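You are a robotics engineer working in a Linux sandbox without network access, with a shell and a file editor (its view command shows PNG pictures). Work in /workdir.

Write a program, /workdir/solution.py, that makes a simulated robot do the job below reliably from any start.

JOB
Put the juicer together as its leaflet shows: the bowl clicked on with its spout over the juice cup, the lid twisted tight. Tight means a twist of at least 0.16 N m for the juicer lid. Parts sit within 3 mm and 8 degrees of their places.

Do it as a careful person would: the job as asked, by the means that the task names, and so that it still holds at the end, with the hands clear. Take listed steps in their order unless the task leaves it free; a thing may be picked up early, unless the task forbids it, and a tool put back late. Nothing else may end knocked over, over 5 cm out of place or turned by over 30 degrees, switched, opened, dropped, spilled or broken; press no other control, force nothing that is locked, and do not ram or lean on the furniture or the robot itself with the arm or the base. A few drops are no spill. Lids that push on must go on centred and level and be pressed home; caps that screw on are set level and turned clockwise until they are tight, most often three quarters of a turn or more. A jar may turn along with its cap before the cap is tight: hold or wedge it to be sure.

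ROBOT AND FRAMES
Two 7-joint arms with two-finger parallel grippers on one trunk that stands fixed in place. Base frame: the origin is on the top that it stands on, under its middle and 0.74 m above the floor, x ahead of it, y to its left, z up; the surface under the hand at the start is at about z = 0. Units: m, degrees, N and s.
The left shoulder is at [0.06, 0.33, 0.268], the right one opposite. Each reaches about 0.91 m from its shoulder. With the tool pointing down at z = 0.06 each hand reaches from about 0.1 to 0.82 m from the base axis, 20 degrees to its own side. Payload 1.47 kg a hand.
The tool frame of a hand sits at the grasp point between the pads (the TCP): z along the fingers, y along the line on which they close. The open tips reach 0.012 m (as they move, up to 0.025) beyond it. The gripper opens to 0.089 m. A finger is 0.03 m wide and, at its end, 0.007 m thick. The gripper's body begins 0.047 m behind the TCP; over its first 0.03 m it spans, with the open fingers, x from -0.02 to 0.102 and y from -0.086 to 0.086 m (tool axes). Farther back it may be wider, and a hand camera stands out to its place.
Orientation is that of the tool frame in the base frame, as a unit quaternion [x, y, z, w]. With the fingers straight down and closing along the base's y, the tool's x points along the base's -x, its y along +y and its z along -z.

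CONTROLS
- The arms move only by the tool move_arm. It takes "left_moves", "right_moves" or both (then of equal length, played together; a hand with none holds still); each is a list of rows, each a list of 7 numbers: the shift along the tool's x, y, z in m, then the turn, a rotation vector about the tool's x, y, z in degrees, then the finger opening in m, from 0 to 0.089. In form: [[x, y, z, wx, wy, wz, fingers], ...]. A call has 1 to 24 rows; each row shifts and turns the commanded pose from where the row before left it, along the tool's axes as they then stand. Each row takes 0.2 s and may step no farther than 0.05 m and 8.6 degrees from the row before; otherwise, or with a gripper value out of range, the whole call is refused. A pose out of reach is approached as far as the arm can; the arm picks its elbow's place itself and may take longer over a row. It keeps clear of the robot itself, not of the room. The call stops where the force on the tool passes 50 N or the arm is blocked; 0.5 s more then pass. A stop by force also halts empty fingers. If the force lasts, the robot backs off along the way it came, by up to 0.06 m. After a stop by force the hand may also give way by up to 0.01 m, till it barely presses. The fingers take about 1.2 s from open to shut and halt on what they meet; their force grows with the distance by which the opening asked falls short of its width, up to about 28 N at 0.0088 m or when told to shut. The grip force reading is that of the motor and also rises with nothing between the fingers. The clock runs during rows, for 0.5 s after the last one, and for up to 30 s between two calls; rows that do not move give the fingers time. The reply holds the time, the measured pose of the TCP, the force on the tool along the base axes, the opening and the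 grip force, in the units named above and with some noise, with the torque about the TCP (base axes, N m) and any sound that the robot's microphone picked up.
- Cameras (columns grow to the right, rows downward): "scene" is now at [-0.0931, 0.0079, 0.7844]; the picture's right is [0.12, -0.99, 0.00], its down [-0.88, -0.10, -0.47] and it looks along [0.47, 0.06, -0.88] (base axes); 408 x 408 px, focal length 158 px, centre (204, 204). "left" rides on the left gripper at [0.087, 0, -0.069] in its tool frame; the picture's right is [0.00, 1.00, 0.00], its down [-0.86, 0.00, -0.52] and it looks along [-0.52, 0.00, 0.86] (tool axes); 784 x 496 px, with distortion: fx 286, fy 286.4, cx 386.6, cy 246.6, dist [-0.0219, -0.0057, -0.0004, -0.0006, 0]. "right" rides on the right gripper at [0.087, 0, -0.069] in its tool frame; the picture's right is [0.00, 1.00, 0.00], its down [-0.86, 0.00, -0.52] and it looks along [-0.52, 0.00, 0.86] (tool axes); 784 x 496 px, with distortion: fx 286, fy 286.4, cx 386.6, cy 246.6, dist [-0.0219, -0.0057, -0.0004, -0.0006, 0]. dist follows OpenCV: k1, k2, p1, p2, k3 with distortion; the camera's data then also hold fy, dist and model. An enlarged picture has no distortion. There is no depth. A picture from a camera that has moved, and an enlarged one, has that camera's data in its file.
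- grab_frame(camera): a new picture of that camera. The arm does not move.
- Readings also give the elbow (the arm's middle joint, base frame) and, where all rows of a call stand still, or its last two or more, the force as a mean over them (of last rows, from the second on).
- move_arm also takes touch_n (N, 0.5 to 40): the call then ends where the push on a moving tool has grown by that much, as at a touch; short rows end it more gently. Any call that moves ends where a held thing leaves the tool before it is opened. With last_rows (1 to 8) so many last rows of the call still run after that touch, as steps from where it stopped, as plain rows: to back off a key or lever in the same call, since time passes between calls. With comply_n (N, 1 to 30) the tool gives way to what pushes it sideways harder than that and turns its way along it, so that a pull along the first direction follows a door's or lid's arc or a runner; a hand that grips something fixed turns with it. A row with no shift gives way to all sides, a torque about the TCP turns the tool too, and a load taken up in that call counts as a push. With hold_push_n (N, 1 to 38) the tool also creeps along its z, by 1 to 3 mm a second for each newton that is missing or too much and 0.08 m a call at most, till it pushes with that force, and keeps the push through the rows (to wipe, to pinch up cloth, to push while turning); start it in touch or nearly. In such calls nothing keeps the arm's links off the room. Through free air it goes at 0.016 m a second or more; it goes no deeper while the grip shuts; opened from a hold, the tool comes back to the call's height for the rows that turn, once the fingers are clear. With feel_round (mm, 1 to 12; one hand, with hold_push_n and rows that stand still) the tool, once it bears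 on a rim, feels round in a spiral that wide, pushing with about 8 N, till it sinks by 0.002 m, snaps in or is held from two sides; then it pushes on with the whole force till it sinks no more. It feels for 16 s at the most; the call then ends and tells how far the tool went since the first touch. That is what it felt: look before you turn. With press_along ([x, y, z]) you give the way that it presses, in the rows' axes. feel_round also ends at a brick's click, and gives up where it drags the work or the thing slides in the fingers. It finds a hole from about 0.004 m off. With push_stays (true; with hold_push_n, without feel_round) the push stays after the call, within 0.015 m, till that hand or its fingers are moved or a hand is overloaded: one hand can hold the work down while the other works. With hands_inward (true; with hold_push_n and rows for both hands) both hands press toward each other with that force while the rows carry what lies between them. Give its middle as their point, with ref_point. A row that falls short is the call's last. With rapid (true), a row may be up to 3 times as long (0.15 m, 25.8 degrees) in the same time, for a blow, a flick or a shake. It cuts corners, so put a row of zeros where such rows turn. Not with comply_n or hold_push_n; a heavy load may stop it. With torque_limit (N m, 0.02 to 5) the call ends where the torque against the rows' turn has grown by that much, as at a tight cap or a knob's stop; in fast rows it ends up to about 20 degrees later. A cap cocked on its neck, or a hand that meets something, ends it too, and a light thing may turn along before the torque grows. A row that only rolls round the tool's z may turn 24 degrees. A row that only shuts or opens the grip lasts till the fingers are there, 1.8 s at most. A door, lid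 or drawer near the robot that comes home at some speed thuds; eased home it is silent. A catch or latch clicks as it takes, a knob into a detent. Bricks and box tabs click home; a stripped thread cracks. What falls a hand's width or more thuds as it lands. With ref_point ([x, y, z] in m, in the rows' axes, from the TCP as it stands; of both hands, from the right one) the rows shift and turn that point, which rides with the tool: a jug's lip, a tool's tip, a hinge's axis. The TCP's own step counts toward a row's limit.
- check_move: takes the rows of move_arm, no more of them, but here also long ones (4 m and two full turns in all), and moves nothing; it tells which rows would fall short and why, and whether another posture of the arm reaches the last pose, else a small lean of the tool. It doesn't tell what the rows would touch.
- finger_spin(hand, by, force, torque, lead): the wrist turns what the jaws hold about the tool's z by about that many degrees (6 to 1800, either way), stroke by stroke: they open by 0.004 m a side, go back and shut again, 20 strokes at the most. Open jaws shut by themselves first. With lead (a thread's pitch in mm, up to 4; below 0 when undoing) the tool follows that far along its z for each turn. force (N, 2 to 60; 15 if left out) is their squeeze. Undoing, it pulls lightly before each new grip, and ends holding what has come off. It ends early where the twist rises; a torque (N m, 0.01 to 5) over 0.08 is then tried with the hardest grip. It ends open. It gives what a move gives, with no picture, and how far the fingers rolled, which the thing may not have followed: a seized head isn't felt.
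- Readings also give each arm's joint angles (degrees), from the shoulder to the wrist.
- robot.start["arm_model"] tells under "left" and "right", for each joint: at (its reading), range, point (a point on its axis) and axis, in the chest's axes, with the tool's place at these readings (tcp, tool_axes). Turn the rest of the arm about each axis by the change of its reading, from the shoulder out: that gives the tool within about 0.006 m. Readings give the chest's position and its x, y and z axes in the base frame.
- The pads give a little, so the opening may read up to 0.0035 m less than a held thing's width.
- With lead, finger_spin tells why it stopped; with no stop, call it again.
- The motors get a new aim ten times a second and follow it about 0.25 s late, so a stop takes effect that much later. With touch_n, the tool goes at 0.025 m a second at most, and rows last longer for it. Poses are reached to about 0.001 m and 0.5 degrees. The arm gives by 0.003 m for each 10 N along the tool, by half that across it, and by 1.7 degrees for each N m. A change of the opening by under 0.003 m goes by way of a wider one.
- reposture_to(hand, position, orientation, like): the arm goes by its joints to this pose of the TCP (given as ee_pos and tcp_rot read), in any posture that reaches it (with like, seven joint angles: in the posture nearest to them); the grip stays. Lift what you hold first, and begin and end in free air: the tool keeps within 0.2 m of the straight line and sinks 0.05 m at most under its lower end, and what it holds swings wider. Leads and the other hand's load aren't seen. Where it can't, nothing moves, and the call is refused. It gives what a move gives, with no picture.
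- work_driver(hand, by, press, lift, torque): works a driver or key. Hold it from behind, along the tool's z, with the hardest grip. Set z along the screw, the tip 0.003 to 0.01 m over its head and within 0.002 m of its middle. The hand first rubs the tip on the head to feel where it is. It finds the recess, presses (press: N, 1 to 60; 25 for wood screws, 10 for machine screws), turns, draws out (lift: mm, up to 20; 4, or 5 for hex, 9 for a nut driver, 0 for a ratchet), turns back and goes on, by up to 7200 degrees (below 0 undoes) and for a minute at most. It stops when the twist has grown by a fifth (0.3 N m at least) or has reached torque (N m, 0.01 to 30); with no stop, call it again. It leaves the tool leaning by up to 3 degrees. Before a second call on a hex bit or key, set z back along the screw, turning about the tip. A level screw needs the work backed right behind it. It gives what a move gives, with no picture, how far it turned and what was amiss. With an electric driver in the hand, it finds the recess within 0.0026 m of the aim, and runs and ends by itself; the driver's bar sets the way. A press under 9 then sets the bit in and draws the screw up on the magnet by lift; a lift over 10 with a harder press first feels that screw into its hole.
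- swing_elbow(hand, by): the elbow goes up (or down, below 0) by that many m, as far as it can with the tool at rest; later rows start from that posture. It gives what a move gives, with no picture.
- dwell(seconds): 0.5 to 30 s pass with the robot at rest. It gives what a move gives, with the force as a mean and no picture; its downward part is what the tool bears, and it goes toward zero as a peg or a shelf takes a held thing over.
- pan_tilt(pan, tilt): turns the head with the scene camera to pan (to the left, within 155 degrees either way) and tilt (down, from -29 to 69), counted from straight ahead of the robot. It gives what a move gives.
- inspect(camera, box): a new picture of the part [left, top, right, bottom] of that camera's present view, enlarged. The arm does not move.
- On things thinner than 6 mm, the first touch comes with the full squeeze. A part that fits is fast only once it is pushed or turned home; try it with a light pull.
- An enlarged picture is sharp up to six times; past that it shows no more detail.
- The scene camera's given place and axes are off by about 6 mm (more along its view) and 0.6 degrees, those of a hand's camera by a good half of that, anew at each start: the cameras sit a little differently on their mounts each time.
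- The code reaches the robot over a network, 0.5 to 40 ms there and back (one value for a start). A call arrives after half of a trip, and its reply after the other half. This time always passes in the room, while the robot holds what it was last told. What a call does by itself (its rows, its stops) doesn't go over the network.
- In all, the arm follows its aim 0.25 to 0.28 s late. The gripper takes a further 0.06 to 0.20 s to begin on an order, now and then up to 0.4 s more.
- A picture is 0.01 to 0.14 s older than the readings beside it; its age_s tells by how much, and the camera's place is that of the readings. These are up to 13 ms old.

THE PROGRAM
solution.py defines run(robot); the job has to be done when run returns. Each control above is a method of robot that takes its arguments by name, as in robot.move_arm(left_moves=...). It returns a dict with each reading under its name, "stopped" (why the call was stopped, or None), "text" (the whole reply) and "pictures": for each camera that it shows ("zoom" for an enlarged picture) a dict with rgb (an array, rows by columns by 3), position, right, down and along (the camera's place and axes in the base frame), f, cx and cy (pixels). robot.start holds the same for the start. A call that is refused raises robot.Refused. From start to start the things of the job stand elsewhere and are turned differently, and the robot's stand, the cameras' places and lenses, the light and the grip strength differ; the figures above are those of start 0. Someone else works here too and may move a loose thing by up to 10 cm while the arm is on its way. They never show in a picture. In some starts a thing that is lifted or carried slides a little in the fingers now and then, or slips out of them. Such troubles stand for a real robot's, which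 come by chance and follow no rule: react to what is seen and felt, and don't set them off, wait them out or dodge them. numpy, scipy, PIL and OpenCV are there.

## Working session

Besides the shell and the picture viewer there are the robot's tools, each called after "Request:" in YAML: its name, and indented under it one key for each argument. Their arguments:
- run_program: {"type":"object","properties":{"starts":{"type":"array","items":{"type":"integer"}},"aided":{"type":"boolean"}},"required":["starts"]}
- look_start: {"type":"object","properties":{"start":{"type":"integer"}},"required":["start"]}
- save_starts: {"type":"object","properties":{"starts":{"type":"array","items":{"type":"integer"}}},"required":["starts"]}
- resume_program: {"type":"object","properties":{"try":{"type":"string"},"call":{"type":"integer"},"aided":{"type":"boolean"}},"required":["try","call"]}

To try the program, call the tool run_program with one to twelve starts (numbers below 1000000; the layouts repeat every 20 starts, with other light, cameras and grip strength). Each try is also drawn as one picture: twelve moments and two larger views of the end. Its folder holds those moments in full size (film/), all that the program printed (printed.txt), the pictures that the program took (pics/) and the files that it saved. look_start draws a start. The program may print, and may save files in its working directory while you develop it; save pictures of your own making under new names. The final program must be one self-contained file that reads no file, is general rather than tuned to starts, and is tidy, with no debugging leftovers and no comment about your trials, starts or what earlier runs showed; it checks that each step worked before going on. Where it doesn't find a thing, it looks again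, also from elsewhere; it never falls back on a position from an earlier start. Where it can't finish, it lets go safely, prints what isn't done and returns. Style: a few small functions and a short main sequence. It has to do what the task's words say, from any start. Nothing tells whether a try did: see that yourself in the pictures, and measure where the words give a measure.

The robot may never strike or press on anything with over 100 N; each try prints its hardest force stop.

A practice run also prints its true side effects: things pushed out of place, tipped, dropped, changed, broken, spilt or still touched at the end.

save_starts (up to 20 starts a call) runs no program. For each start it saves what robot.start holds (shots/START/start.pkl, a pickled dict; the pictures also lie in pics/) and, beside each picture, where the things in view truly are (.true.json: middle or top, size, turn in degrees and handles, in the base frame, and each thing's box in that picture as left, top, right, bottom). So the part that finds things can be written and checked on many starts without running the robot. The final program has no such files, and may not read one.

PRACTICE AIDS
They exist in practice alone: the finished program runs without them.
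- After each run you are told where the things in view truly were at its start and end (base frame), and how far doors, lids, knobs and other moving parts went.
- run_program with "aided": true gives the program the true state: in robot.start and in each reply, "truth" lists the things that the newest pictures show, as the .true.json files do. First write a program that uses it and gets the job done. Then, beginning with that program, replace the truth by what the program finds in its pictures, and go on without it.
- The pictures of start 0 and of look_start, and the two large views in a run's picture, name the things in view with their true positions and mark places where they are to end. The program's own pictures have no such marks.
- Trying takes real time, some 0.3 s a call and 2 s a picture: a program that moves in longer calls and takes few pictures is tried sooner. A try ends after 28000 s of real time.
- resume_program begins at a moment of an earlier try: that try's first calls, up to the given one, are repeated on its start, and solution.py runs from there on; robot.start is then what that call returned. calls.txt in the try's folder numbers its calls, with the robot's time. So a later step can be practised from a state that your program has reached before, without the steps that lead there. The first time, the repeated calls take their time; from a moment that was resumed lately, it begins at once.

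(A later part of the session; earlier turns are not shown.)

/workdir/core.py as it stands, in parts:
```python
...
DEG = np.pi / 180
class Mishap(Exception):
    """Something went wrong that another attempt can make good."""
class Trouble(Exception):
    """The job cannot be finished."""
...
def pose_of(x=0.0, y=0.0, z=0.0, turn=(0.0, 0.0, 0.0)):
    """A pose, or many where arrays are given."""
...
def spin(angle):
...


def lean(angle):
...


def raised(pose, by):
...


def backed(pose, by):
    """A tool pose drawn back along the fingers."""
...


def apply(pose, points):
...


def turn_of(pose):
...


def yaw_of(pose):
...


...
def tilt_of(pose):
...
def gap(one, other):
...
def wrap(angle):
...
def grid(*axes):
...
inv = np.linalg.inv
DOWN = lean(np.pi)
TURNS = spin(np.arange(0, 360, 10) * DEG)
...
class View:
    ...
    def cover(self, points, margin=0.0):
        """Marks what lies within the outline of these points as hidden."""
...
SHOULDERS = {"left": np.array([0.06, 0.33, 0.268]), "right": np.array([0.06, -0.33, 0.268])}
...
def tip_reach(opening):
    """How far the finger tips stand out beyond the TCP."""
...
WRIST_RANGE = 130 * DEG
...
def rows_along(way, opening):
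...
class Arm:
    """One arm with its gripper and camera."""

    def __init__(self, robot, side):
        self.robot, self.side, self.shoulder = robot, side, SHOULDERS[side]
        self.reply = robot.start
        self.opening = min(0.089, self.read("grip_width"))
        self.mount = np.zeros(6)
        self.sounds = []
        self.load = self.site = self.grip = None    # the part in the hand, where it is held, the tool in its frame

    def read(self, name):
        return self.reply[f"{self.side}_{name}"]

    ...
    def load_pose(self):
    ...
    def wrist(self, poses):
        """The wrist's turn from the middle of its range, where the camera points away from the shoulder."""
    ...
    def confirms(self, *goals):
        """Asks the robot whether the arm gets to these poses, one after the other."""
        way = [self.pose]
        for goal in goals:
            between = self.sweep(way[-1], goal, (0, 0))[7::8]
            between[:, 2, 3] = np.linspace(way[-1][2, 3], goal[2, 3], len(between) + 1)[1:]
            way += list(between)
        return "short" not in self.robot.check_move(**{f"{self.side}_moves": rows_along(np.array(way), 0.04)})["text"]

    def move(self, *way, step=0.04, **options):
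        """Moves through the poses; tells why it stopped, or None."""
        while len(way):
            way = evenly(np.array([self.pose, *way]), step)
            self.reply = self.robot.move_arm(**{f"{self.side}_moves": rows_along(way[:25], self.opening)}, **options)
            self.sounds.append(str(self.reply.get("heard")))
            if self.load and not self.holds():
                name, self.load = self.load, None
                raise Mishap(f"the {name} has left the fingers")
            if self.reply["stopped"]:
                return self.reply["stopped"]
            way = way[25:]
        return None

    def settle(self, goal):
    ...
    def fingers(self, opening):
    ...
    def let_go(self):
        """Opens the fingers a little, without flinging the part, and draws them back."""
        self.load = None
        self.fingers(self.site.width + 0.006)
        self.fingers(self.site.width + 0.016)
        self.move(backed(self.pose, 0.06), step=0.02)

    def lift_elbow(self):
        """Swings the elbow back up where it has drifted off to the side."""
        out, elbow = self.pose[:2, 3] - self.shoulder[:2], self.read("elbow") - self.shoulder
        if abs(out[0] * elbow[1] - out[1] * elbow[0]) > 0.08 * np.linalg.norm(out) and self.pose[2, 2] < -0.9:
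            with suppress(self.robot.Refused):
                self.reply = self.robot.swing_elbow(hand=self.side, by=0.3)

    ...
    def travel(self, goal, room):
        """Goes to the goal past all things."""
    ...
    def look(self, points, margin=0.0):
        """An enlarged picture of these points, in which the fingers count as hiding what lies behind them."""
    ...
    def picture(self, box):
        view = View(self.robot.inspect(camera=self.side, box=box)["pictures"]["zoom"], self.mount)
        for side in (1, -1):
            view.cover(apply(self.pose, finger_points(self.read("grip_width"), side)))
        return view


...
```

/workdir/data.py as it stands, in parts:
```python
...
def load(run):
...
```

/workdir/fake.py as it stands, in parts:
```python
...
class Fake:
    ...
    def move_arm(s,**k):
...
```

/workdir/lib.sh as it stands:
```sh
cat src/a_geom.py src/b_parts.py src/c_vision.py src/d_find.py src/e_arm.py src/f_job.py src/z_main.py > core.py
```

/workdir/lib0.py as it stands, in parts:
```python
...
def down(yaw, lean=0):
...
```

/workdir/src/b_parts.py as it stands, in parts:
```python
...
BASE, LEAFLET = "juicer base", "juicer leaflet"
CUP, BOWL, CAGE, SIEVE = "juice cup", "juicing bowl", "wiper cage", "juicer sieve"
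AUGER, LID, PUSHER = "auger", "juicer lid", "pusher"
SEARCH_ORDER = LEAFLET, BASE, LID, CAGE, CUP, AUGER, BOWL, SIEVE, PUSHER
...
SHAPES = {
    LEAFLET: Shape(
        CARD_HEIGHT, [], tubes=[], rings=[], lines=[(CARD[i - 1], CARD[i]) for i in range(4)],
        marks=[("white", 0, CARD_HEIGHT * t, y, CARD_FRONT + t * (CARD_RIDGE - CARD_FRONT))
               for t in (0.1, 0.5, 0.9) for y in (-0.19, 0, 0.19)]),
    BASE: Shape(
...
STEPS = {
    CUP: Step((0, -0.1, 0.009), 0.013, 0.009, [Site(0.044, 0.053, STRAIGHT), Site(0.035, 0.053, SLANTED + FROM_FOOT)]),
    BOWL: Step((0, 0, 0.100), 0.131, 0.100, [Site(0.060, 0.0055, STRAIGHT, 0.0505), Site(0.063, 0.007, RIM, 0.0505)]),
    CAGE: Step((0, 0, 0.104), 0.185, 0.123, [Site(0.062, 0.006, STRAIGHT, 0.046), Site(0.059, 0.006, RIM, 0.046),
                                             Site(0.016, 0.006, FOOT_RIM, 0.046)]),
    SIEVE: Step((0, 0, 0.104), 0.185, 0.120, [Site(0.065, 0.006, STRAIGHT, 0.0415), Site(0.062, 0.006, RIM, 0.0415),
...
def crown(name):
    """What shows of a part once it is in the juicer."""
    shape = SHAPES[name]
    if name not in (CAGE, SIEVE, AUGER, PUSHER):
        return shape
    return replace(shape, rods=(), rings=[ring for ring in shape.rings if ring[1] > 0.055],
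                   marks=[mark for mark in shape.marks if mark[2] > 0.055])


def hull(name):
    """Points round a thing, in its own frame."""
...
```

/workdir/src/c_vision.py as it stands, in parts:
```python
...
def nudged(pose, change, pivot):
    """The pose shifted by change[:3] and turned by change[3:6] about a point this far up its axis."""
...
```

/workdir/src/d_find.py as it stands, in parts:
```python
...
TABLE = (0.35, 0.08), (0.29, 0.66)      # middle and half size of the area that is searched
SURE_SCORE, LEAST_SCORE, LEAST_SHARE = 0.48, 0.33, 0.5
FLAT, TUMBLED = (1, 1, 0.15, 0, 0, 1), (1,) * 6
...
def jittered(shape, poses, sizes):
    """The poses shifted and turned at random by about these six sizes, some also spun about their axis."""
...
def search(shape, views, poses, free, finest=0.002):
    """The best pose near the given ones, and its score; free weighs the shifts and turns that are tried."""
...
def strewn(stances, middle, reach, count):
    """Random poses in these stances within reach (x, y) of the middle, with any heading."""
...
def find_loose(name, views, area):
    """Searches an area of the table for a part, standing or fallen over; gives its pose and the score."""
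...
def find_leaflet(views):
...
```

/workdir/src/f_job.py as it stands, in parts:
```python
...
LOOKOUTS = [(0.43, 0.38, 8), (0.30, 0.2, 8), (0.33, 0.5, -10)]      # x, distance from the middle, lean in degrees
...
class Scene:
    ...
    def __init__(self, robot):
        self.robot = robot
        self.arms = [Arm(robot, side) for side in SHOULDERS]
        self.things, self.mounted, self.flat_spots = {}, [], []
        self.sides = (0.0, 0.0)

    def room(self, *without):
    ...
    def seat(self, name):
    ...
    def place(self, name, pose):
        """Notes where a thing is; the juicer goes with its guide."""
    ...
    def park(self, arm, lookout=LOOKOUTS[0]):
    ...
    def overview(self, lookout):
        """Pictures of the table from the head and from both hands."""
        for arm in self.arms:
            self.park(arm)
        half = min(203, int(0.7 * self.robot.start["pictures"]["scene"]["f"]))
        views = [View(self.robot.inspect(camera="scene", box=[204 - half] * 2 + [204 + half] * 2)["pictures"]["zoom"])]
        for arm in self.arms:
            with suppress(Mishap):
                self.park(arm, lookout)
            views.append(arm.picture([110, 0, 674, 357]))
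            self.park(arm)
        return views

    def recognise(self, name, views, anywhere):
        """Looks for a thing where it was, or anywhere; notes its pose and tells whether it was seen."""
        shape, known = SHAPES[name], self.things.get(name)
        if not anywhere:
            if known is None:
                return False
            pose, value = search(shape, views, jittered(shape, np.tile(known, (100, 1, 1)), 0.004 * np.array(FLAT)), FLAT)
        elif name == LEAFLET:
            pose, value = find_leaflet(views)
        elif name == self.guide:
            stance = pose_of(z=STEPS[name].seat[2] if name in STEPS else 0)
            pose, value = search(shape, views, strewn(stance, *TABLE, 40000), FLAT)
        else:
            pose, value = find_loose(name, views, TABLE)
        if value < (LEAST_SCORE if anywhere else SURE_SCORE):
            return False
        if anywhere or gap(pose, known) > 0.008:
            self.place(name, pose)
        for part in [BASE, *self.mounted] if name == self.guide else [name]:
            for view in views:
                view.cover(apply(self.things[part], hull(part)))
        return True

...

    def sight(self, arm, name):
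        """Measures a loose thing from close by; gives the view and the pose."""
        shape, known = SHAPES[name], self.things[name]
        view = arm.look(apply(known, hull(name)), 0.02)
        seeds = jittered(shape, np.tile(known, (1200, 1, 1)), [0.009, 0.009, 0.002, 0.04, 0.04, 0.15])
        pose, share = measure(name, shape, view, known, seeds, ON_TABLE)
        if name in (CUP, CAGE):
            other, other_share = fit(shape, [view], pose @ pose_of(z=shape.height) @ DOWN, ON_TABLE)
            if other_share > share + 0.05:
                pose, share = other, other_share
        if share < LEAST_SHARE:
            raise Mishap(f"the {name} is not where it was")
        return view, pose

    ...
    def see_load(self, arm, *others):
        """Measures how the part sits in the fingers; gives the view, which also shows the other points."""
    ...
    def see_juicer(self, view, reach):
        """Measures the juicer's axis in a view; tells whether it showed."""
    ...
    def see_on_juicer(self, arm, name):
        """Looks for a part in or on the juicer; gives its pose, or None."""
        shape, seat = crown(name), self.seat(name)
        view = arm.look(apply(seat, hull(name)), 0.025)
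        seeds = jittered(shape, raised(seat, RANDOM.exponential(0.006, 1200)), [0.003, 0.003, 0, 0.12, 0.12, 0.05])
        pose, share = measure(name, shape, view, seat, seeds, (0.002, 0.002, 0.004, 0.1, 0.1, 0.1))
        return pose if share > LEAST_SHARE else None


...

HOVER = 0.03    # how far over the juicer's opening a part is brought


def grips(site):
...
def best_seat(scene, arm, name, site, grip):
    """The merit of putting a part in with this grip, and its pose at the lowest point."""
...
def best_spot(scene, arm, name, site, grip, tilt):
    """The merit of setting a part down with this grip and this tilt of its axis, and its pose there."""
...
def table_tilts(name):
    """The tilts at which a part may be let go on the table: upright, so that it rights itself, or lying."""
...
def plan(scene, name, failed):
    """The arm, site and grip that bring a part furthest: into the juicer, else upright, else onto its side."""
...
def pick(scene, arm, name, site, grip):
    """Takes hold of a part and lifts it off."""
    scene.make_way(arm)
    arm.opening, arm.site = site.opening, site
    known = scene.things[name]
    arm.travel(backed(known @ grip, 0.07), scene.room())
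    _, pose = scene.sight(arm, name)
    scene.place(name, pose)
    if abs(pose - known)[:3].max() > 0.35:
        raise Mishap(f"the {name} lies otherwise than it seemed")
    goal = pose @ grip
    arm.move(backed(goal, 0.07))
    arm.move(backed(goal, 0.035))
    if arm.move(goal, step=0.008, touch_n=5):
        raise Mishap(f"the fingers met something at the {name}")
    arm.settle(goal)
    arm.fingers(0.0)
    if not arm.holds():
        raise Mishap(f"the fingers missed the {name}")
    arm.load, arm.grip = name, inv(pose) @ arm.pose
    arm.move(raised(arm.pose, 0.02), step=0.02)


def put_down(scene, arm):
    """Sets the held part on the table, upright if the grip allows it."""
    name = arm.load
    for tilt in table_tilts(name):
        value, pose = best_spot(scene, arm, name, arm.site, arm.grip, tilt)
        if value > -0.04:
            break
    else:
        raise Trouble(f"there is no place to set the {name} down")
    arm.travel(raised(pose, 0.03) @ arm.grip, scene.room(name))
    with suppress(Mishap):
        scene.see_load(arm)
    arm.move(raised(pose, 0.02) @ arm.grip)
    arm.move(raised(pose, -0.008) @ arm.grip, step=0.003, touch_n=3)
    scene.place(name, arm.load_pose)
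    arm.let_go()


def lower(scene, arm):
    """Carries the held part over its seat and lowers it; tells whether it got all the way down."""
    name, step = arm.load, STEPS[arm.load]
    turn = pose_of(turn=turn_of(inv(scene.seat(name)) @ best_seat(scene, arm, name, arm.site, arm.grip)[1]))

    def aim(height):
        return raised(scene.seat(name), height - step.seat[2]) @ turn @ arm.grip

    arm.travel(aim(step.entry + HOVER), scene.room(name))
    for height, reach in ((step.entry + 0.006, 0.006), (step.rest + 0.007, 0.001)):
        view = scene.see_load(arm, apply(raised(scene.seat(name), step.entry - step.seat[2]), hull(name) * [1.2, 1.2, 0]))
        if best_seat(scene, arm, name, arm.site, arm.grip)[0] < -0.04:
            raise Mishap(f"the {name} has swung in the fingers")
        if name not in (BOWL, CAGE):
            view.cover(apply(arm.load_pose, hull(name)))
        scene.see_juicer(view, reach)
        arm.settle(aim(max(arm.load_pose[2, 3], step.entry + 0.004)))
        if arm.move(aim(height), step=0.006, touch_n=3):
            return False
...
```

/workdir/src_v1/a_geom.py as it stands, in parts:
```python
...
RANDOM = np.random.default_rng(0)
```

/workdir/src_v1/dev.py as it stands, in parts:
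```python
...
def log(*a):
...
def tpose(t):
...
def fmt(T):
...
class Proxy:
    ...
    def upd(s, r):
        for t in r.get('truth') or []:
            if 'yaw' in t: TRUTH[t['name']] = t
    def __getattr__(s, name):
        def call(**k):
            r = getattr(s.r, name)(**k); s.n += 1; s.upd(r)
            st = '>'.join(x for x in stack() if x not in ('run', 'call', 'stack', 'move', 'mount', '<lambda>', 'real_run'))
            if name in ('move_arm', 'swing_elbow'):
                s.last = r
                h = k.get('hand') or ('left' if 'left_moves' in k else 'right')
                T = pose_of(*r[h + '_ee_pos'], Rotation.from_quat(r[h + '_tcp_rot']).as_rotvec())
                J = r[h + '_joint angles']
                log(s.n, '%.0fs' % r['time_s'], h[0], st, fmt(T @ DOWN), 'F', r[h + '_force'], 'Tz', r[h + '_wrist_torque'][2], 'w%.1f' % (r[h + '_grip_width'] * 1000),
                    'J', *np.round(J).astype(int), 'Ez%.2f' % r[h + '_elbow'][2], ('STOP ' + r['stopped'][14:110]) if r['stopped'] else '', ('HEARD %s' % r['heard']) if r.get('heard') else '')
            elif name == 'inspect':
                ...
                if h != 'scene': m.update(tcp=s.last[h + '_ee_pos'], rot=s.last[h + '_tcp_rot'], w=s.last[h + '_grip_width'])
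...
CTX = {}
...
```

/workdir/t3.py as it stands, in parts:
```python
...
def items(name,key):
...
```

```bash
cd /workdir && python - <<'E'
import re
def sub(f,a,b,c=1):
    s=open(f).read(); assert a in s,(f,a); open(f,'w').write(s.replace(a,b,c))
f='src/e_arm.py'
sub(f,'''    def __init__(self, robot, side):
        self.robot, self.side, self.shoulder = robot, side, SHOULDERS[side]
''','''    def __init__(self, robot, side, sounds):
        self.robot, self.side, self.shoulder, self.sounds = robot, side, SHOULDERS[side], sounds
''')
sub(f,'''        self.sounds = []
''','')
sub(f,'''    def read(self, name):''','''    def call(self, control, **arguments):
        reply = getattr(self.robot, control)(**arguments)
        self.sounds.append(str(reply.get("heard")))
        return reply

    def read(self, name):''')
sub(f,'''self.robot.check_move(**{f"{self.side}_moves": rows_along(np.array(way), 0.04)})["text"]''','''self.call("check_move", **{f"{self.side}_moves": rows_along(np.array(way), 0.04)})["text"]''')
sub(f,'''            self.reply = self.robot.move_arm(**{f"{self.side}_moves": rows_along(way[:25], self.opening)}, **options)
            self.sounds.append(str(self.reply.get("heard")))
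''','''            self.reply = self.call("move_arm", **{f"{self.side}_moves": rows_along(way[:25], self.opening)}, **options)
''')
sub(f,'''        self.fingers(self.site.width + 0.006)
        self.fingers(self.site.width + 0.016)
        self.move(backed(self.pose, 0.06), step=0.02)
''','''        for opening in (self.site.width + 0.006, self.site.width + 0.016):
            if opening > self.opening:
                self.fingers(opening)
        self.move(backed(self.pose, 0.06), step=0.02)

    def press(self, force, *way):
        """Bears straight down with this force, on the spot or along a way."""
        return self.move(*way or [self.pose], hold_push_n=force, press_along=[float(v) for v in -self.pose[2, :3]])
''')
sub(f,'self.reply = self.robot.swing_elbow(hand=self.side, by=0.3)','self.reply = self.call("swing_elbow", hand=self.side, by=0.3)')
sub(f,'self.robot.inspect(camera=self.side, box=box)','self.call("inspect", camera=self.side, box=box)')

f='src/d_find.py'
sub(f,'SURE_SCORE, LEAST_SCORE, LEAST_SHARE = 0.48, 0.33, 0.5','SURE_SCORE, FAIR_SCORE, LEAST_SCORE, LEAST_SHARE = 0.48, 0.42, 0.33, 0.5')

f='src/f_job.py'
sub(f,'''        self.robot = robot
        self.arms = [Arm(robot, side) for side in SHOULDERS]
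''','''        self.robot, self.sounds = robot, []
        self.arms = [Arm(robot, side, self.sounds) for side in SHOULDERS]
''')
sub(f,'''        self.sides = (0.0, 0.0)
''','''        self.sides, self.tight = (0.0, 0.0), False

    @property
    def clicked(self):
        """Whether the bowl has been heard to snap on, and not to pop off since."""
        heard = " ".join(self.sounds)
        return heard.rfind("snap") > heard.rfind("pop")
''')
sub(f,'''        for arm in self.arms:
            with suppress(Mishap):
                self.park(arm, lookout)''','''        for arm in self.arms:
            views[0].cover(arm.shoulder + grid(*[[-0.06, 0.06]] * 2, [-0.26, 0.3]))
            with suppress(Mishap):
                self.park(arm, lookout)''')
s=open(f).read()
a=s.index('    def recognise(self'); b=s.index('    def sight(self')
s=s[:a]+'''    def find(self, name, views, reach):
        """The pose and score of a thing where it was (reach 0), within reach of there, or anywhere (reach None)."""
        shape, known = SHAPES[name], self.things.get(name)
        if known is None and reach is not None:
            return None, 0.0
        if reach == 0:
            return search(shape, views, jittered(shape, np.tile(known, (100, 1, 1)), 0.004 * np.array(FLAT)), FLAT)
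        if name == LEAFLET:
            return find_leaflet(views)
        area = TABLE if reach is None else (known[:2, 3], (reach, reach))
        if name == self.guide:
            return search(shape, views, strewn(pose_of(z=STEPS[name].seat[2] if name in STEPS else 0), *area, 40000), FLAT)
        return find_loose(name, views, area)

    def recognise(self, name, views, reach, least):
        """Notes where a thing is if it shows well enough, and hides it from the search for the others."""
        pose, value = self.find(name, views, reach)
        if value < least:
            return False
        if reach != 0 or gap(pose, self.things[name]) > 0.008:
            self.place(name, pose)
        for part in [BASE, *self.mounted] if name == self.guide else [name]:
            for view in views:
                view.cover(apply(self.things[part], hull(part)), 0.005)
        return True

    def survey(self, needed):
        """Finds the things anew, looking from other places too while a needed one is missing."""
        wanted = [self.guide if name == BASE else name for name in SEARCH_ORDER if name not in self.mounted]
        missing = set(needed)
        for lookout in LOOKOUTS:
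            views, unseen = self.overview(lookout), wanted
            for reach, least in ((0, SURE_SCORE), (0.17, FAIR_SCORE), (None, FAIR_SCORE), (0.17, LEAST_SCORE)):
                unseen = [name for name in unseen if not self.recognise(name, views, reach, least)]
            missing &= set(unseen)
            if not missing:
                return
        raise Trouble(f"the {' and the '.join(missing)} cannot be found")

'''+s[b:]
s=s.replace('''        shape, known = SHAPES[name], self.things[name]
        view = arm.look(apply(known, hull(name)), 0.02)''','''        known = self.things[name]
        shape = crown(name) if known[2, 3] > 0.09 else SHAPES[name]
        view = arm.look(apply(known, hull(name)), 0.02)''')
a=s.index('    arm.load, arm.grip = name, inv(pose) @ arm.pose\n')
s=s[:a]+'''    arm.load, arm.grip = name, inv(pose) @ arm.pose


def put_down(scene, arm):
    """Sets the held part on the table, upright if the grip allows it."""
    name = arm.load
    for tilt in table_tilts(name):
        value, pose = best_spot(scene, arm, name, arm.site, arm.grip, tilt)
        if value > -0.04:
            break
    else:
        raise Trouble(f"there is no place to set the {name} down")
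    arm.travel(raised(pose, 0.03) @ arm.grip, scene.room(name))
    with suppress(Mishap):
        scene.see_load(arm)
    arm.move(raised(pose, 0.02) @ arm.grip)
    arm.move(raised(pose, -0.008) @ arm.grip, step=0.003, touch_n=3)
    scene.place(name, arm.load_pose)
    arm.let_go()


def lower(scene, arm):
    """Carries the held part over its seat and lowers it; tells whether it got all the way down."""
    name, step = arm.load, STEPS[arm.load]
    turn = pose_of(turn=turn_of(inv(scene.seat(name)) @ best_seat(scene, arm, name, arm.site, arm.grip)[1]))

    def aim(height):
        return raised(scene.seat(name), height - step.seat[2]) @ turn @ arm.grip

    arm.travel(aim(step.entry + HOVER), scene.room(name))
    for height, reach in ((step.entry + 0.006, 0.006), (step.rest + 0.004, 0.001)):
        view = scene.see_load(arm, apply(raised(scene.seat(name), step.entry - step.seat[2]), hull(name) * [1.2, 1.2, 0]))
        if best_seat(scene, arm, name, arm.site, arm.grip)[0] < -0.04:
            raise Mishap(f"the {name} has swung in the fingers")
        if name not in (BOWL, CAGE):
            view.cover(apply(arm.load_pose, hull(name)))
        scene.see_juicer(view, reach)
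        arm.settle(aim(max(arm.load_pose[2, 3], step.entry + 0.004)))
        if arm.move(aim(height), step=0.006, touch_n=3):
            break
    else:
        if name in PRESSED:
            arm.press(3)
        else:
            arm.move(aim(step.rest - 0.012), step=0.002, touch_n=3)
    return arm.load_pose[2, 3] < step.rest + 0.004


def click(scene, arm):
    """Bears down on the held part until the bowl is heard to snap on."""
    for force in (9, 14, 20):
        if not scene.clicked:
            arm.press(force)
    if not scene.clicked:
        raise Mishap("the bowl does not click")


def tighten(scene, arm):
    """Turns the lid clockwise, with a fresh grip where the wrist runs out, until it is tight."""
    for _ in range(4):
        twist = 0.0
        while arm.wrist(arm.pose) > -WRIST_RANGE:
            click(scene, arm)
            arm.press(5, arm.load_pose @ spin(-(12 if twist < 0.09 else 4) * DEG) @ arm.grip)
            twist = arm.read("wrist_torque")[2]
            if twist > 0.3:
                scene.tight = True
                return
        arm.load = None
        arm.fingers(arm.site.opening)
        arm.move(*arm.load_pose @ TURNS[1:19] @ arm.grip)
        arm.fingers(0.0)
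        arm.load = LID
    raise Trouble("the lid does not get tight")


def is_seated(scene, name, pose):
    error = inv(scene.seat(name)) @ pose
    return (np.hypot(*error[:2, 3]) < 0.0025 and abs(error[2, 3]) < (0.006 if name == LID else 0.003)
            and tilt_of(error) < 4 * DEG and (name != BOWL or abs(yaw_of(error)) < 5 * DEG))


def deliver(scene, arm):
    """Puts the held part into the juicer, or sets it down for a better grip."""
    name = arm.load
    if not is_seated(scene, name, arm.load_pose):
        arm.move(raised(arm.pose, 0.02), step=0.02)
        if best_seat(scene, arm, name, arm.site, arm.grip)[0] < -0.04:
            return put_down(scene, arm)
        if not any(lower(scene, arm) for _ in range(4)):
            raise Mishap(f"the {name} does not go in")
    if name in PRESSED:
        click(scene, arm)
    if name == LID:
        tighten(scene, arm)
    arm.let_go()


def nudge(scene, arm, name, pose):
    """Helps a basket that hangs askew in the bowl into place with the shut fingers."""
    heading = np.arctan2(pose[1, 2], pose[0, 2])
    frame = pose_of(*scene.seat(name)[:3, 3]) @ spin(heading)
    if name == SIEVE and pose[2, 3] < frame[2, 3] + 0.012:
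        way = frame @ pose_of(np.array([0, 0, 0.017, 0]), 0, np.array([0.1, 0.038, 0.038, 0.038]))
    else:
        rim = apply(inv(frame) @ pose_of(*pose[:3, 3]) @ spin(heading) @ lean(tilt_of(pose)), np.array([[-0.044, 0, 0.076]]))[0]
        way = frame @ pose_of(rim[0], 0, np.array([rim[2] + 0.02, 0.076]))
    way = min((way @ spin(turn) @ DOWN @ pose_of(z=-tip_reach(0)) for turn in (0, np.pi)), key=lambda way: abs(arm.wrist(way[0])))
    arm.opening = 0.0
    arm.travel(way[0], scene.room())
    for goal in way[1:]:
        arm.move(goal, step=0.005, touch_n=4)
    arm.opening = arm.site.opening
    arm.move(way[0])


def check(scene, arm, name):
    """Looks at a part that was let go over the juicer; gives its pose there, or None."""
    for _ in range(4):
        pose = scene.see_on_juicer(arm, name)
        if pose is None or name not in (CAGE, SIEVE) or is_seated(scene, name, pose) or tilt_of(pose) > 25 * DEG:
            break
        nudge(scene, arm, name, pose)
    return pose


def mount(scene, name):
    """Brings one part into its place, wherever it stands or falls on the way."""
    failed = []
    for _ in range(12):
        arm, site, grip = plan(scene, name, failed)
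        failed.append(scene.things[name] @ grip)
        try:
            pick(scene, arm, name, site, grip)
            failed.pop()
            try:
                deliver(scene, arm)
            except Mishap as mishap:
                if not arm.load:
                    raise
                print(f"{mishap}; setting it down")
                put_down(scene, arm)
        except Mishap as mishap:
            print(f"{mishap}; trying again")
            arm.let_go()
        pose = check(scene, arm, name) if np.linalg.norm((arm.pose - scene.seat(name))[:2, 3]) < 0.1 else None
        if pose is None:
            scene.survey([name])
        elif is_seated(scene, name, pose) and (scene.clicked or name not in PRESSED) and (scene.tight or name != LID):
            scene.mounted.append(name)
            scene.things[name] = scene.seat(name)
            return
        else:
            scene.things[name] = pose
    raise Trouble(f"the {name} could not be put in")


'''
s=s.replace('''HOVER = 0.03    # how far over the juicer's opening a part is brought
''','''HOVER = 0.03    # how far over the juicer's opening a part is brought
PRESSED = BOWL, LID, PUSHER
''')
s=s.replace('''        shape, seat = crown(name), self.seat(name)
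        view = arm.look(apply(seat, hull(name)), 0.025)''','''        shape, seat = crown(name), self.seat(name)
        above = raised(seat, SHAPES[name].height + 0.07) @ TURNS @ DOWN
        if gap(arm.pose, above[0]) > 0.06 or arm.pose[2, 3] < above[0, 2, 3] - 0.04:
            arm.travel(above[abs(arm.wrist(above) - arm.wrist(arm.pose)).argmin()], self.room())
        view = arm.look(apply(seat, hull(name)), 0.025)''')
open(f,'w').write(s)

f='src/b_parts.py'
sub(f,'if name not in (CAGE, SIEVE, AUGER, PUSHER):','if name not in (CAGE, AUGER, PUSHER):')
E
cat > src/dev2.py <<'E'
def wrapm(cls, name, after):
    real = getattr(cls, name) if cls else globals()[name]
    def wrapped(*a, **k):
        t = time.process_time(); SH.clear()
        try: r = real(*a, **k)
        except (Mishap, Trouble) as e:
            log('  FAIL', name, e, SH); raise
        after(r, *a); 
        if time.process_time() - t > 8: log('  SLOW', name, '%.0fs' % (time.process_time() - t))
        return r
    wrapped.__name__ = name
    if cls: setattr(cls, name, wrapped)
    else: globals()[name] = wrapped
SH = []
real_fit = fit
def fit(*a, **k):
    r = real_fit(*a, **k); SH.append(round(float(r[1]), 2)); return r
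def err(n, T):
    t = TRUTH.get(n)
    if not t: return 'T?'
    if n == LEAFLET: return 'd %.0f' % (1000 * np.linalg.norm(T[:2, 3] - t['centre'][:2]))
    if n in (BASE, BOWL): d = T[:3, 3] - tpose(t)[:3, 3]
    else: d = (T @ pose_of(z=SHAPES[n].height / 2))[:3, 3] - t['centre']
    return 'd(%.1f %.1f %.1f)%s%s Tt%s' % (*d * 1000, ' dy%.1f' % (wrap(yaw_of(T) - t['yaw'] * DEG) / DEG) if n in (BASE, BOWL) else '', ' !!' if np.linalg.norm(d) > .003 else '', t['tilt'])
def ctx(name, get):
    real = getattr(Scene, name)
    def wrapped(s, arm, *a):
        n = get(s, arm, *a); CTX.update(name=n, mount=arm.mount.copy(), things=dict(s.things), mounted=list(s.mounted), grip=arm.grip, site=arm.site and vars(arm.site))
        return real(s, arm, *a)
    setattr(Scene, name, wrapped)
ctx('sight', lambda s, arm, n: n); ctx('see_load', lambda s, arm, *a: arm.load); ctx('see_on_juicer', lambda s, arm, n: n)
wrapm(Scene, 'find', lambda r, s, n, v, reach: r[0] is None or (reach == 0 and r[1] > SURE_SCORE) or log('  FIND', n, reach, '%.2f' % r[1], fmt(r[0]), err(n, r[0])))
wrapm(Scene, 'sight', lambda r, s, arm, n: log('  SIGHT', n, fmt(r[1]), err(n, r[1]), SH))
wrapm(Scene, 'calibrate', lambda r, s, arm: log('  CAL', arm.side, (arm.mount * [1e3, 1e3, 1e3, 57, 57, 57]).round(2), err(BASE, s.things[BASE])))
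wrapm(Scene, 'see_load', lambda r, s, arm, *o: log('  LOAD', arm.load, fmt(arm.load_pose), err(arm.load, arm.load_pose), SH, 'slid %.1f' % (1000 * gap(arm.load_pose, arm.pose @ inv(CTX['grip'])))))
wrapm(Scene, 'see_juicer', lambda r, s, v, reach: log('  JUICER', r, err(BASE, s.things[BASE]), SH))
wrapm(Scene, 'see_on_juicer', lambda r, s, arm, n: log('  ON', n, r is not None and (fmt(inv(s.seat(n)) @ r), err(n, r), bool(is_seated(s, n, r))), SH))
wrapm(None, 'plan', lambda r, s, n, f: log('PLAN', n, r[0].side, STEPS[n].sites.index(r[1]), fmt(s.things[n]), 'lean %.0f' % (tilt_of(r[2] @ DOWN) / DEG)))
real_print = print
def print(*a, **k):
    if not k: log('PRINT', *a)
    real_print(*a, **k)
E
python - <<'E'
s=open('/workdir/src/dev.py').read()
s=s.replace("""            if 'yaw' in t: TRUTH[t['name']] = t""","""            if 'yaw' in t:
                o = TRUTH.get(t['name'])
                if o and t['name'] != CTX.get('name') and np.linalg.norm(np.subtract(o['centre'], t['centre'])) > .004 and t['name'] not in CTX.get('mounted', []): log('  MOVED', t['name'], o['centre'], t['centre'], t['tilt'])
                TRUTH[t['name']] = t""")
s=s.replace("if name in ('move_arm', 'swing_elbow'):","if name in ('move_arm', 'swing_elbow', 'reposture_to'):")
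s=s.replace("'<lambda>', 'real_run')","'<lambda>', 'real_run', 'wrapped', '<genexpr>', 'deliver', 'get_bearings')")
open('/workdir/src/dev.py','w').write(s)
E
cat > dev.sh <<'E'
bash lib.sh; cat core.py src/dev.py src/dev2.py > solution.py
E
bash dev.sh; python -c "import solution"; python - <<'E'
import pickle
M=pickle.load(open('/workdir/runs/015_start8/meta.pkl','rb'))
for k,v in M[-1]['truth'].items(): print(v)
E
```

```text
{'name': 'juicer base', 'centre': [0.296, 0.085, 0.066], 'size': [0.126, 0.199, 0.131], 'yaw': -35.0, 'tilt': 0, 'foot_top_z': [0.0, 0.131]}
{'name': 'wiper cage', 'centre': [0.316, 0.114, 0.142], 'size': [0.096, 0.096, 0.076], 'yaw': -148.0, 'tilt': 0, 'foot_top_z': [0.104, 0.18]}
{'name': 'juicer sieve', 'centre': [0.315, 0.114, 0.143], 'size': [0.087, 0.087, 0.078], 'yaw': -129.0, 'tilt': 0, 'foot_top_z': [0.104, 0.182]}
{'name': 'auger', 'centre': [0.317, 0.115, 0.143], 'size': [0.054, 0.054, 0.078], 'yaw': 50.0, 'tilt': 0, 'foot_top_z': [0.104, 0.182]}
{'name': 'pusher', 'centre': [0.317, 0.113, 0.225], 'size': [0.049, 0.049, 0.076], 'yaw': -169.0, 'tilt': 0, 'foot_top_z': [0.187, 0.263]}
{'name': 'juice cup', 'centre': [0.259, 0.034, 0.042], 'size': [0.054, 0.054, 0.066], 'yaw': 71.0, 'tilt': 0, 'foot_top_z': [0.009, 0.075]}
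{'name': 'juicing bowl', 'centre': [0.319, 0.083, 0.143], 'size': [0.142, 0.152, 0.085], 'yaw': -34.0, 'tilt': 0, 'foot_top_z': [0.1, 0.185]}
{'name': 'juicer lid', 'centre': [0.317, 0.114, 0.21], 'size': [0.112, 0.112, 0.074], 'yaw': 127.0, 'tilt': 0, 'foot_top_z': [0.173, 0.247]}
{'name': 'juicer leaflet', 'centre': [0.546, 0.05, 0.133], 'size': [0.42, 0.193, 0.265], 'yaw': -90.0, 'tilt': 0, 'foot_top_z': [0.0, 0.265]}
{'name': 'left juicer tray', 'centre': [0.359, 0.419, 0.006], 'size': [0.27, 0.33, 0.011], 'yaw': -88.0, 'tilt': 0, 'foot_top_z': [0.0, 0.011]}
{'name': 'right juicer tray', 'centre': [0.381, -0.315, 0.006], 'size': [0.27, 0.33, 0.011], 'yaw': -90.0, 'tilt': 0, 'foot_top_z': [0.0, 0.011]}
{'name': 'laundry basket', 'centre': [0.253, 0.685, 0.055], 'size': [0.22, 0.6, 0.11], 'yaw': -90.0, 'tilt': 0, 'foot_top_z': [0.0, 0.11]}
```

Request:
run_program:
  starts: [2]
  aided: true

```text
start 2: the program ran to its end; ended at 81 s after 48 calls; force stops 0; side effects: jc cup is still touched; picture: runs/017_start2/film.png
truly, at the start (base frame, m): juicer base middle [0.315, 0.224, 0.066], turned 123.0 degrees; wiper cage middle [0.406, 0.594, 0.042], turned -17.0 degrees; juicer sieve middle [0.272, -0.3, 0.043], turned -91.0 degrees; auger middle [0.437, -0.142, 0.043], turned 87.0 degrees; pusher middle [0.301, 0.402, 0.042], turned 17.0 degrees; juice cup middle [0.244, 0.545, 0.037], turned 152.0 degrees; juicing bowl middle [0.257, -0.136, 0.047], turned 166.0 degrees; juicer lid middle [0.453, 0.45, 0.041], turned -90.0 degrees; juicer leaflet middle [0.546, 0.15, 0.133], turned -90.0 degrees; right juicer tray middle [0.358, -0.215, 0.006], turned -90.0 degrees; left juicer tray middle [0.358, 0.515, 0.006], turned -90.0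 degrees
truly, at the end (base frame, m): juicer base middle [0.315, 0.224, 0.066], turned 123.0 degrees; wiper cage middle [0.406, 0.594, 0.042], turned -17.0 degrees; juicer sieve middle [0.272, -0.3, 0.043], turned -91.0 degrees; auger middle [0.437, -0.142, 0.043], turned 87.0 degrees; pusher middle [0.301, 0.402, 0.042], turned 17.0 degrees; juice cup middle [0.368, 0.262, 0.074], turned -135.0 degrees; juicing bowl middle [0.257, -0.136, 0.047], turned 166.0 degrees; juicer lid middle [0.453, 0.45, 0.041], turned -90.0 degrees; juicer leaflet middle [0.546, 0.15, 0.133], turned -90.0 degrees; left juicer tray middle [0.358, 0.515, 0.006], turned -90.0 degrees; right juicer tray middle [0.358, -0.215, 0.006], turned -90.0 degrees
^^^^^^
  File "solution.py", line 1144, in lower
    scene.see_juicer(view, reach)
    ~~~~~~~~~~~~~~~~^^^^^^^^^^^^^
  File "solution.py", line 1338, in wrapped
    try: r = real(*a, **k)
             ~~~~^^^^^^^^^
  File "solution.py", line 973, in see_juicer
    seeds = nudged(known, RANDOM.normal(size=(300, 6)) * [reach, reach, 0, 0, 0, 0], 0)
  File "solution.py", line 399, in nudged
    return pose_of(*centre + change.T[:3], change[..., 3:6]) @ pose_of(*-centre) @ pose
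                    ~~~~~~~^~~~~~~~~~~~~~
ValueError: operands could not be broadcast together with shapes (3,) (3,300)
```

```bash
cd /workdir && python - <<'E'
def sub(f,a,b,c=1):
    s=open(f).read(); assert a in s,(f,a); open(f,'w').write(s.replace(a,b,c))
sub('src/f_job.py',"seeds = nudged(known, RANDOM.normal(size=(300, 6)) * [reach, reach, 0, 0, 0, 0], 0)","seeds = pose_of(*RANDOM.normal(0, reach, (2, 300))) @ known")
E
bash dev.sh
cat > lg.sh <<'E'
sed -E 's/ J [-0-9 ]+Ez[0-9.]+//; s/STOP +[0-9]* \((left|right) hand\): the force on the tool changed.* (HEARD.*)/TOUCH \2/; s/STOP +[0-9]* \((left|right) hand\): the force on the tool changed.*/TOUCH/; s/juicer |juicing |wiper |juice //g' $1/log.txt | cut -c1-${W:-190}
E
bash lg.sh runs/017_start2 | head -70
```

```text
1 1s l  (384.0 256.5 399.6 y0 t0.2) F [0.6, -0.8, -0.1] Tz -0.01 w88.6  
2 2s r  (383.4 -80.7 400.5 y0 t0.0) F [0.5, 0.9, -0.4] Tz -0.03 w88.7  
4 8s l survey>overview>park>travel (426.6 445.1 419.7 y166 t7.2) F [-0.4, -0.2, 0.0] Tz 0.0 w88.6  
5 9s l survey>overview>park>travel (430.6 459.9 419.1 y180 t8.1) F [0.2, -0.1, 0.0] Tz 0.0 w88.6  
6 10s l survey>overview>park>travel>lift_elbow (430.7 459.9 418.7 y180 t8.1) F [0.3, -0.1, -0.3] Tz -0.01 w88.6  
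7 16s r survey>overview>park>travel (426.1 -282.3 418.4 y-166 t7.3) F [0.6, 0.3, 0.1] Tz 0.0 w88.7  
8 17s r survey>overview>park>travel (429.6 -300.5 419.9 y-180 t7.9) F [-0.8, 0.3, 0.3] Tz -0.01 w88.7  
  FIND leaflet None 0.56 (556.9 143.5 0.0 y1 t0.0) d 13
  FIND base None 0.58 (287.8 201.7 -0.9 y124 t0.0) d(3.4 -2.4 -0.9) dy0.7 !! Tt0
  FIND lid None 0.76 (456.1 446.2 3.1 y153 t0.0) d(3.1 -3.8 -0.9) !! Tt0
  FIND cage None 0.59 (409.4 589.7 1.9 y153 t0.0) d(3.4 -4.3 -2.1) !! Tt0
  FIND cup None 0.55 (246.7 542.2 1.3 y33 t0.0) d(2.7 -2.8 -2.7) !! Tt0
  FIND auger None 0.73 (432.7 -146.6 2.6 y128 t0.0) d(-4.3 -4.6 -1.4) !! Tt0
  FIND bowl None 0.67 (276.2 -171.8 2.8 y171 t0.0) d(6.9 -8.5 -1.2) dy5.4 !! Tt0
  FIND sieve None 0.61 (270.7 -305.5 3.4 y-151 t0.0) d(-1.3 -5.5 -0.6) !! Tt0
  FIND pusher None 0.75 (303.6 398.8 0.8 y-153 t0.0) d(2.6 -3.2 -3.2) !! Tt0
12 29s l calibrate>travel (255.5 227.1 290.8 y51 t0.3) F [0.2, -0.5, 0.2] Tz -0.01 w88.6  
13 30s l calibrate>travel>lift_elbow (255.3 227.1 290.6 y51 t0.3) F [-0.1, 0.2, -0.5] Tz -0.04 w88.6  
  SIGHT base (280.4 203.3 -2.5 y122 t0.7) d(-4.0 -0.8 -2.5) dy-0.5 !! Tt0 [0.3, 0.73]
15 33s l calibrate>travel (315.6 214.1 209.1 y115 t0.1) F [0.3, -0.4, 0.0] Tz -0.05 w88.6  
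  SIGHT base (282.4 200.9 -3.0 y122 t0.5) d(-2.0 -3.2 -3.0) dy-0.6 !! Tt0 [0.44, 0.77]
17 36s l calibrate>travel (283.5 241.5 290.9 y-174 t0.3) F [0.4, 0.9, -0.5] Tz 0.06 w88.6  
18 37s l calibrate>travel>lift_elbow (283.5 241.5 290.8 y-174 t0.3) F [0.2, 0.2, 0.9] Tz -0.02 w88.6  
  SIGHT base (287.1 201.8 -2.1 y123 t0.4) d(2.7 -2.3 -2.1) dy0.1 !! Tt0 [0.77, 0.75]
20 40s l calibrate>travel (317.3 190.7 210.5 y-109 t0.2) F [0.3, 0.0, -0.2] Tz 0.01 w88.6  
21 41s l calibrate>travel>lift_elbow (317.1 191.0 210.3 y-109 t0.2) F [0.1, -0.6, 0.4] Tz -0.01 w88.6  
  SIGHT base (289.5 205.4 -2.7 y123 t1.1) d(5.1 1.2 -2.7) dy-0.1 !! Tt0 [0.42, 0.71]
  CAL left [-1.53  3.19 -1.74  0.01 -0.21 -0.3 ] d(0.1 -0.1 0.0) dy-0.3 Tt0
23 44s l calibrate>make_way>park>travel (429.0 461.1 420.2 y180 t8.2) F [-0.9, 0.3, 0.0] Tz -0.02 w88.6  
24 47s r calibrate>travel (262.1 171.2 287.8 y147 t0.5) F [0.8, -0.8, 0.8] Tz 0.01 w88.7  
  SIGHT base (279.2 205.2 -7.0 y123 t0.5) d(-5.2 1.0 -7.0) dy0.2 !! Tt0 [0.44, 0.6]
26 50s r calibrate>travel (268.8 227.8 211.3 y-148 t0.5) F [-0.6, -0.3, 0.3] Tz 0.01 w88.7  
27 51s r calibrate>travel>lift_elbow (269.6 228.4 211.5 y-148 t0.5) F [-0.4, 0.0, 0.7] Tz -0.02 w88.7  
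  SIGHT base (284.4 199.8 -1.9 y126 t1.1) d(0.1 -4.3 -1.9) dy2.5 !! Tt0 [0.5, 0.71]
29 55s r calibrate>travel (244.8 195.6 290.3 y-78 t0.3) F [0.2, 0.0, 0.2] Tz -0.01 w88.7  
  SIGHT base (287.7 201.2 -2.0 y123 t0.2) d(3.3 -2.9 -2.0) dy0.5 !! Tt0 [0.52, 0.86]
31 58s r calibrate>travel (290.2 234.2 209.5 y-13 t0.4) F [0.2, 0.1, 0.1] Tz 0.0 w88.7  
  SIGHT base (287.4 206.2 -2.3 y123 t0.3) d(3.1 2.1 -2.3) dy0.5 !! Tt0 [0.53, 0.84]
  CAL right [-2.   -0.92 -3.85  0.22 -0.34  0.2 ] d(-0.8 0.1 0.0) dy2.0 Tt0
PLAN cup left 0 (246.7 542.2 1.3 y33 t0.0) lean 10
34 64s r pick>make_way>park>travel (430.2 -300.7 420.7 y-180 t8.1) F [0.5, 0.0, 0.3] Tz 0.0 w88.7  
35 66s l pick>travel (258.2 534.6 146.7 y154 t10.1) F [-0.4, 0.1, 0.2] Tz -0.02 w78.0  
36 67s l pick>travel>lift_elbow (258.6 534.4 147.0 y154 t10.2) F [-0.2, 0.5, 0.1] Tz -0.03 w78.0  
37 68s l pick>travel (261.8 535.7 135.0 y153 t9.9) F [0.1, 0.4, -0.9] Tz 0.01 w78.0  
  SIGHT cup (243.4 545.0 3.0 y33 t0.3) d(-0.7 0.0 -1.0) Tt0 [0.55, 0.95, 0.91]
39 69s l pick (256.4 538.5 136.4 y153 t10.1) F [0.5, 0.1, -0.5] Tz 0.0 w78.0  
40 70s l pick (251.7 542.1 102.7 y153 t9.5) F [0.1, -0.4, -0.3] Tz 0.01 w78.0  
41 72s l pick (245.5 543.3 66.1 y153 t9.5) F [0.1, -0.3, -0.2] Tz 0.04 w78.0  
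42 72s l pick>settle (247.5 543.1 67.0 y154 t10.0) F [0.5, -0.4, 0.2] Tz -0.01 w78.0  
43 73s l pick>settle (246.3 543.1 66.9 y153 t9.5) F [0.7, 0.0, -0.4] Tz 0.02 w78.0  
44 75s l pick>fingers (246.3 543.1 67.8 y153 t10.0) F [0.5, 0.0, 0.3] Tz 0.03 w52.6  
45 76s l  (246.1 543.3 86.7 y153 t9.9) F [-0.6, 0.0, -0.4] Tz 0.01 w52.6  
46 77s l lower>travel (246.3 543.7 92.9 y153 t9.9) F [-0.1, 0.6, -0.6] Tz 0.03 w52.6  
47 81s l lower>travel (369.3 263.2 107.5 y-135 t9.9) F [0.4, 0.8, -0.7] Tz -0.01 w52.6  
  LOAD cup (367.6 261.1 42.3 y105 t0.4) d(-0.5 -0.7 1.3) Tt1 [0.7, 0.71] slid 1.1
Traceback (most recent call last):
  File "solution.py", line 1332, in run
    try: real_run(Proxy(robot))
         ~~~~~~~~^^^^^^^^^^^^^^
  File "solution.py", line 1279, in run
    mount(scene, name)
    ~~~~~^^^^^^^^^^^^^
  File "solution.py", line 1244, in mount
    deliver(scene, arm)
    ~~~~~~~^^^^^^^^^^^^
  File "solution.py", line 1197, in deliver
    if not any(lower(scene, arm) for _ in range(4)):
           ~~~^^^^^^^^^^^^^^^^^^^^^^^^^^^^^^^^^^^^^
  File "solution.py", line 1197, in <genexpr>
    if not any(lower(scene, arm) for _ in range(4)):
```

Request:
run_program:
  starts: [2]
  aided: true

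```text
start 2: the program ran to its end; ended at 692 s after 563 calls; force stops 0; side effects: none; picture: runs/018_start2/film.png
truly, at the start (base frame, m): juicer base middle [0.315, 0.224, 0.066], turned 123.0 degrees; wiper cage middle [0.406, 0.594, 0.042], turned -17.0 degrees; juicer sieve middle [0.272, -0.3, 0.043], turned -91.0 degrees; auger middle [0.437, -0.142, 0.043], turned 87.0 degrees; pusher middle [0.301, 0.402, 0.042], turned 17.0 degrees; juice cup middle [0.244, 0.545, 0.037], turned 152.0 degrees; juicing bowl middle [0.257, -0.136, 0.047], turned 166.0 degrees; juicer lid middle [0.453, 0.45, 0.041], turned -90.0 degrees; juicer leaflet middle [0.546, 0.15, 0.133], turned -90.0 degrees; right juicer tray middle [0.358, -0.215, 0.006], turned -90.0 degrees; left juicer tray middle [0.358, 0.515, 0.006], turned -90.0 degrees
truly, at the end (base frame, m): juicer base middle [0.315, 0.224, 0.066], turned 123.0 degrees; wiper cage middle [0.284, 0.205, 0.142], turned -91.0 degrees; juicer sieve middle [0.284, 0.206, 0.143], turned -57.0 degrees; auger middle [0.192, 0.11, 0.039], turned -8.0 degrees; pusher middle [0.301, 0.402, 0.042], turned 17.0 degrees; juice cup middle [0.368, 0.259, 0.042], turned -145.0 degrees; juicing bowl middle [0.291, 0.234, 0.143], turned 128.0 degrees; juicer lid middle [0.453, 0.45, 0.041], turned -90.0 degrees; left juicer tray middle [0.358, 0.515, 0.006], turned -90.0 degrees; right juicer tray middle [0.358, -0.215, 0.006], turned -90.0 degrees
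the juice cup is in place
the juicing bowl is in place
the wiper cage is in place
the juicer sieve is in place
the auger does not go in; setting it down
the auger does not go in; setting it down
the fingers missed the auger; trying again
the auger has left the fingers; trying again
the auger does not go in; setting it down
the auger has left the fingers; trying again
Not done: auger, juicer lid, pusher, as the auger could not be put in
```

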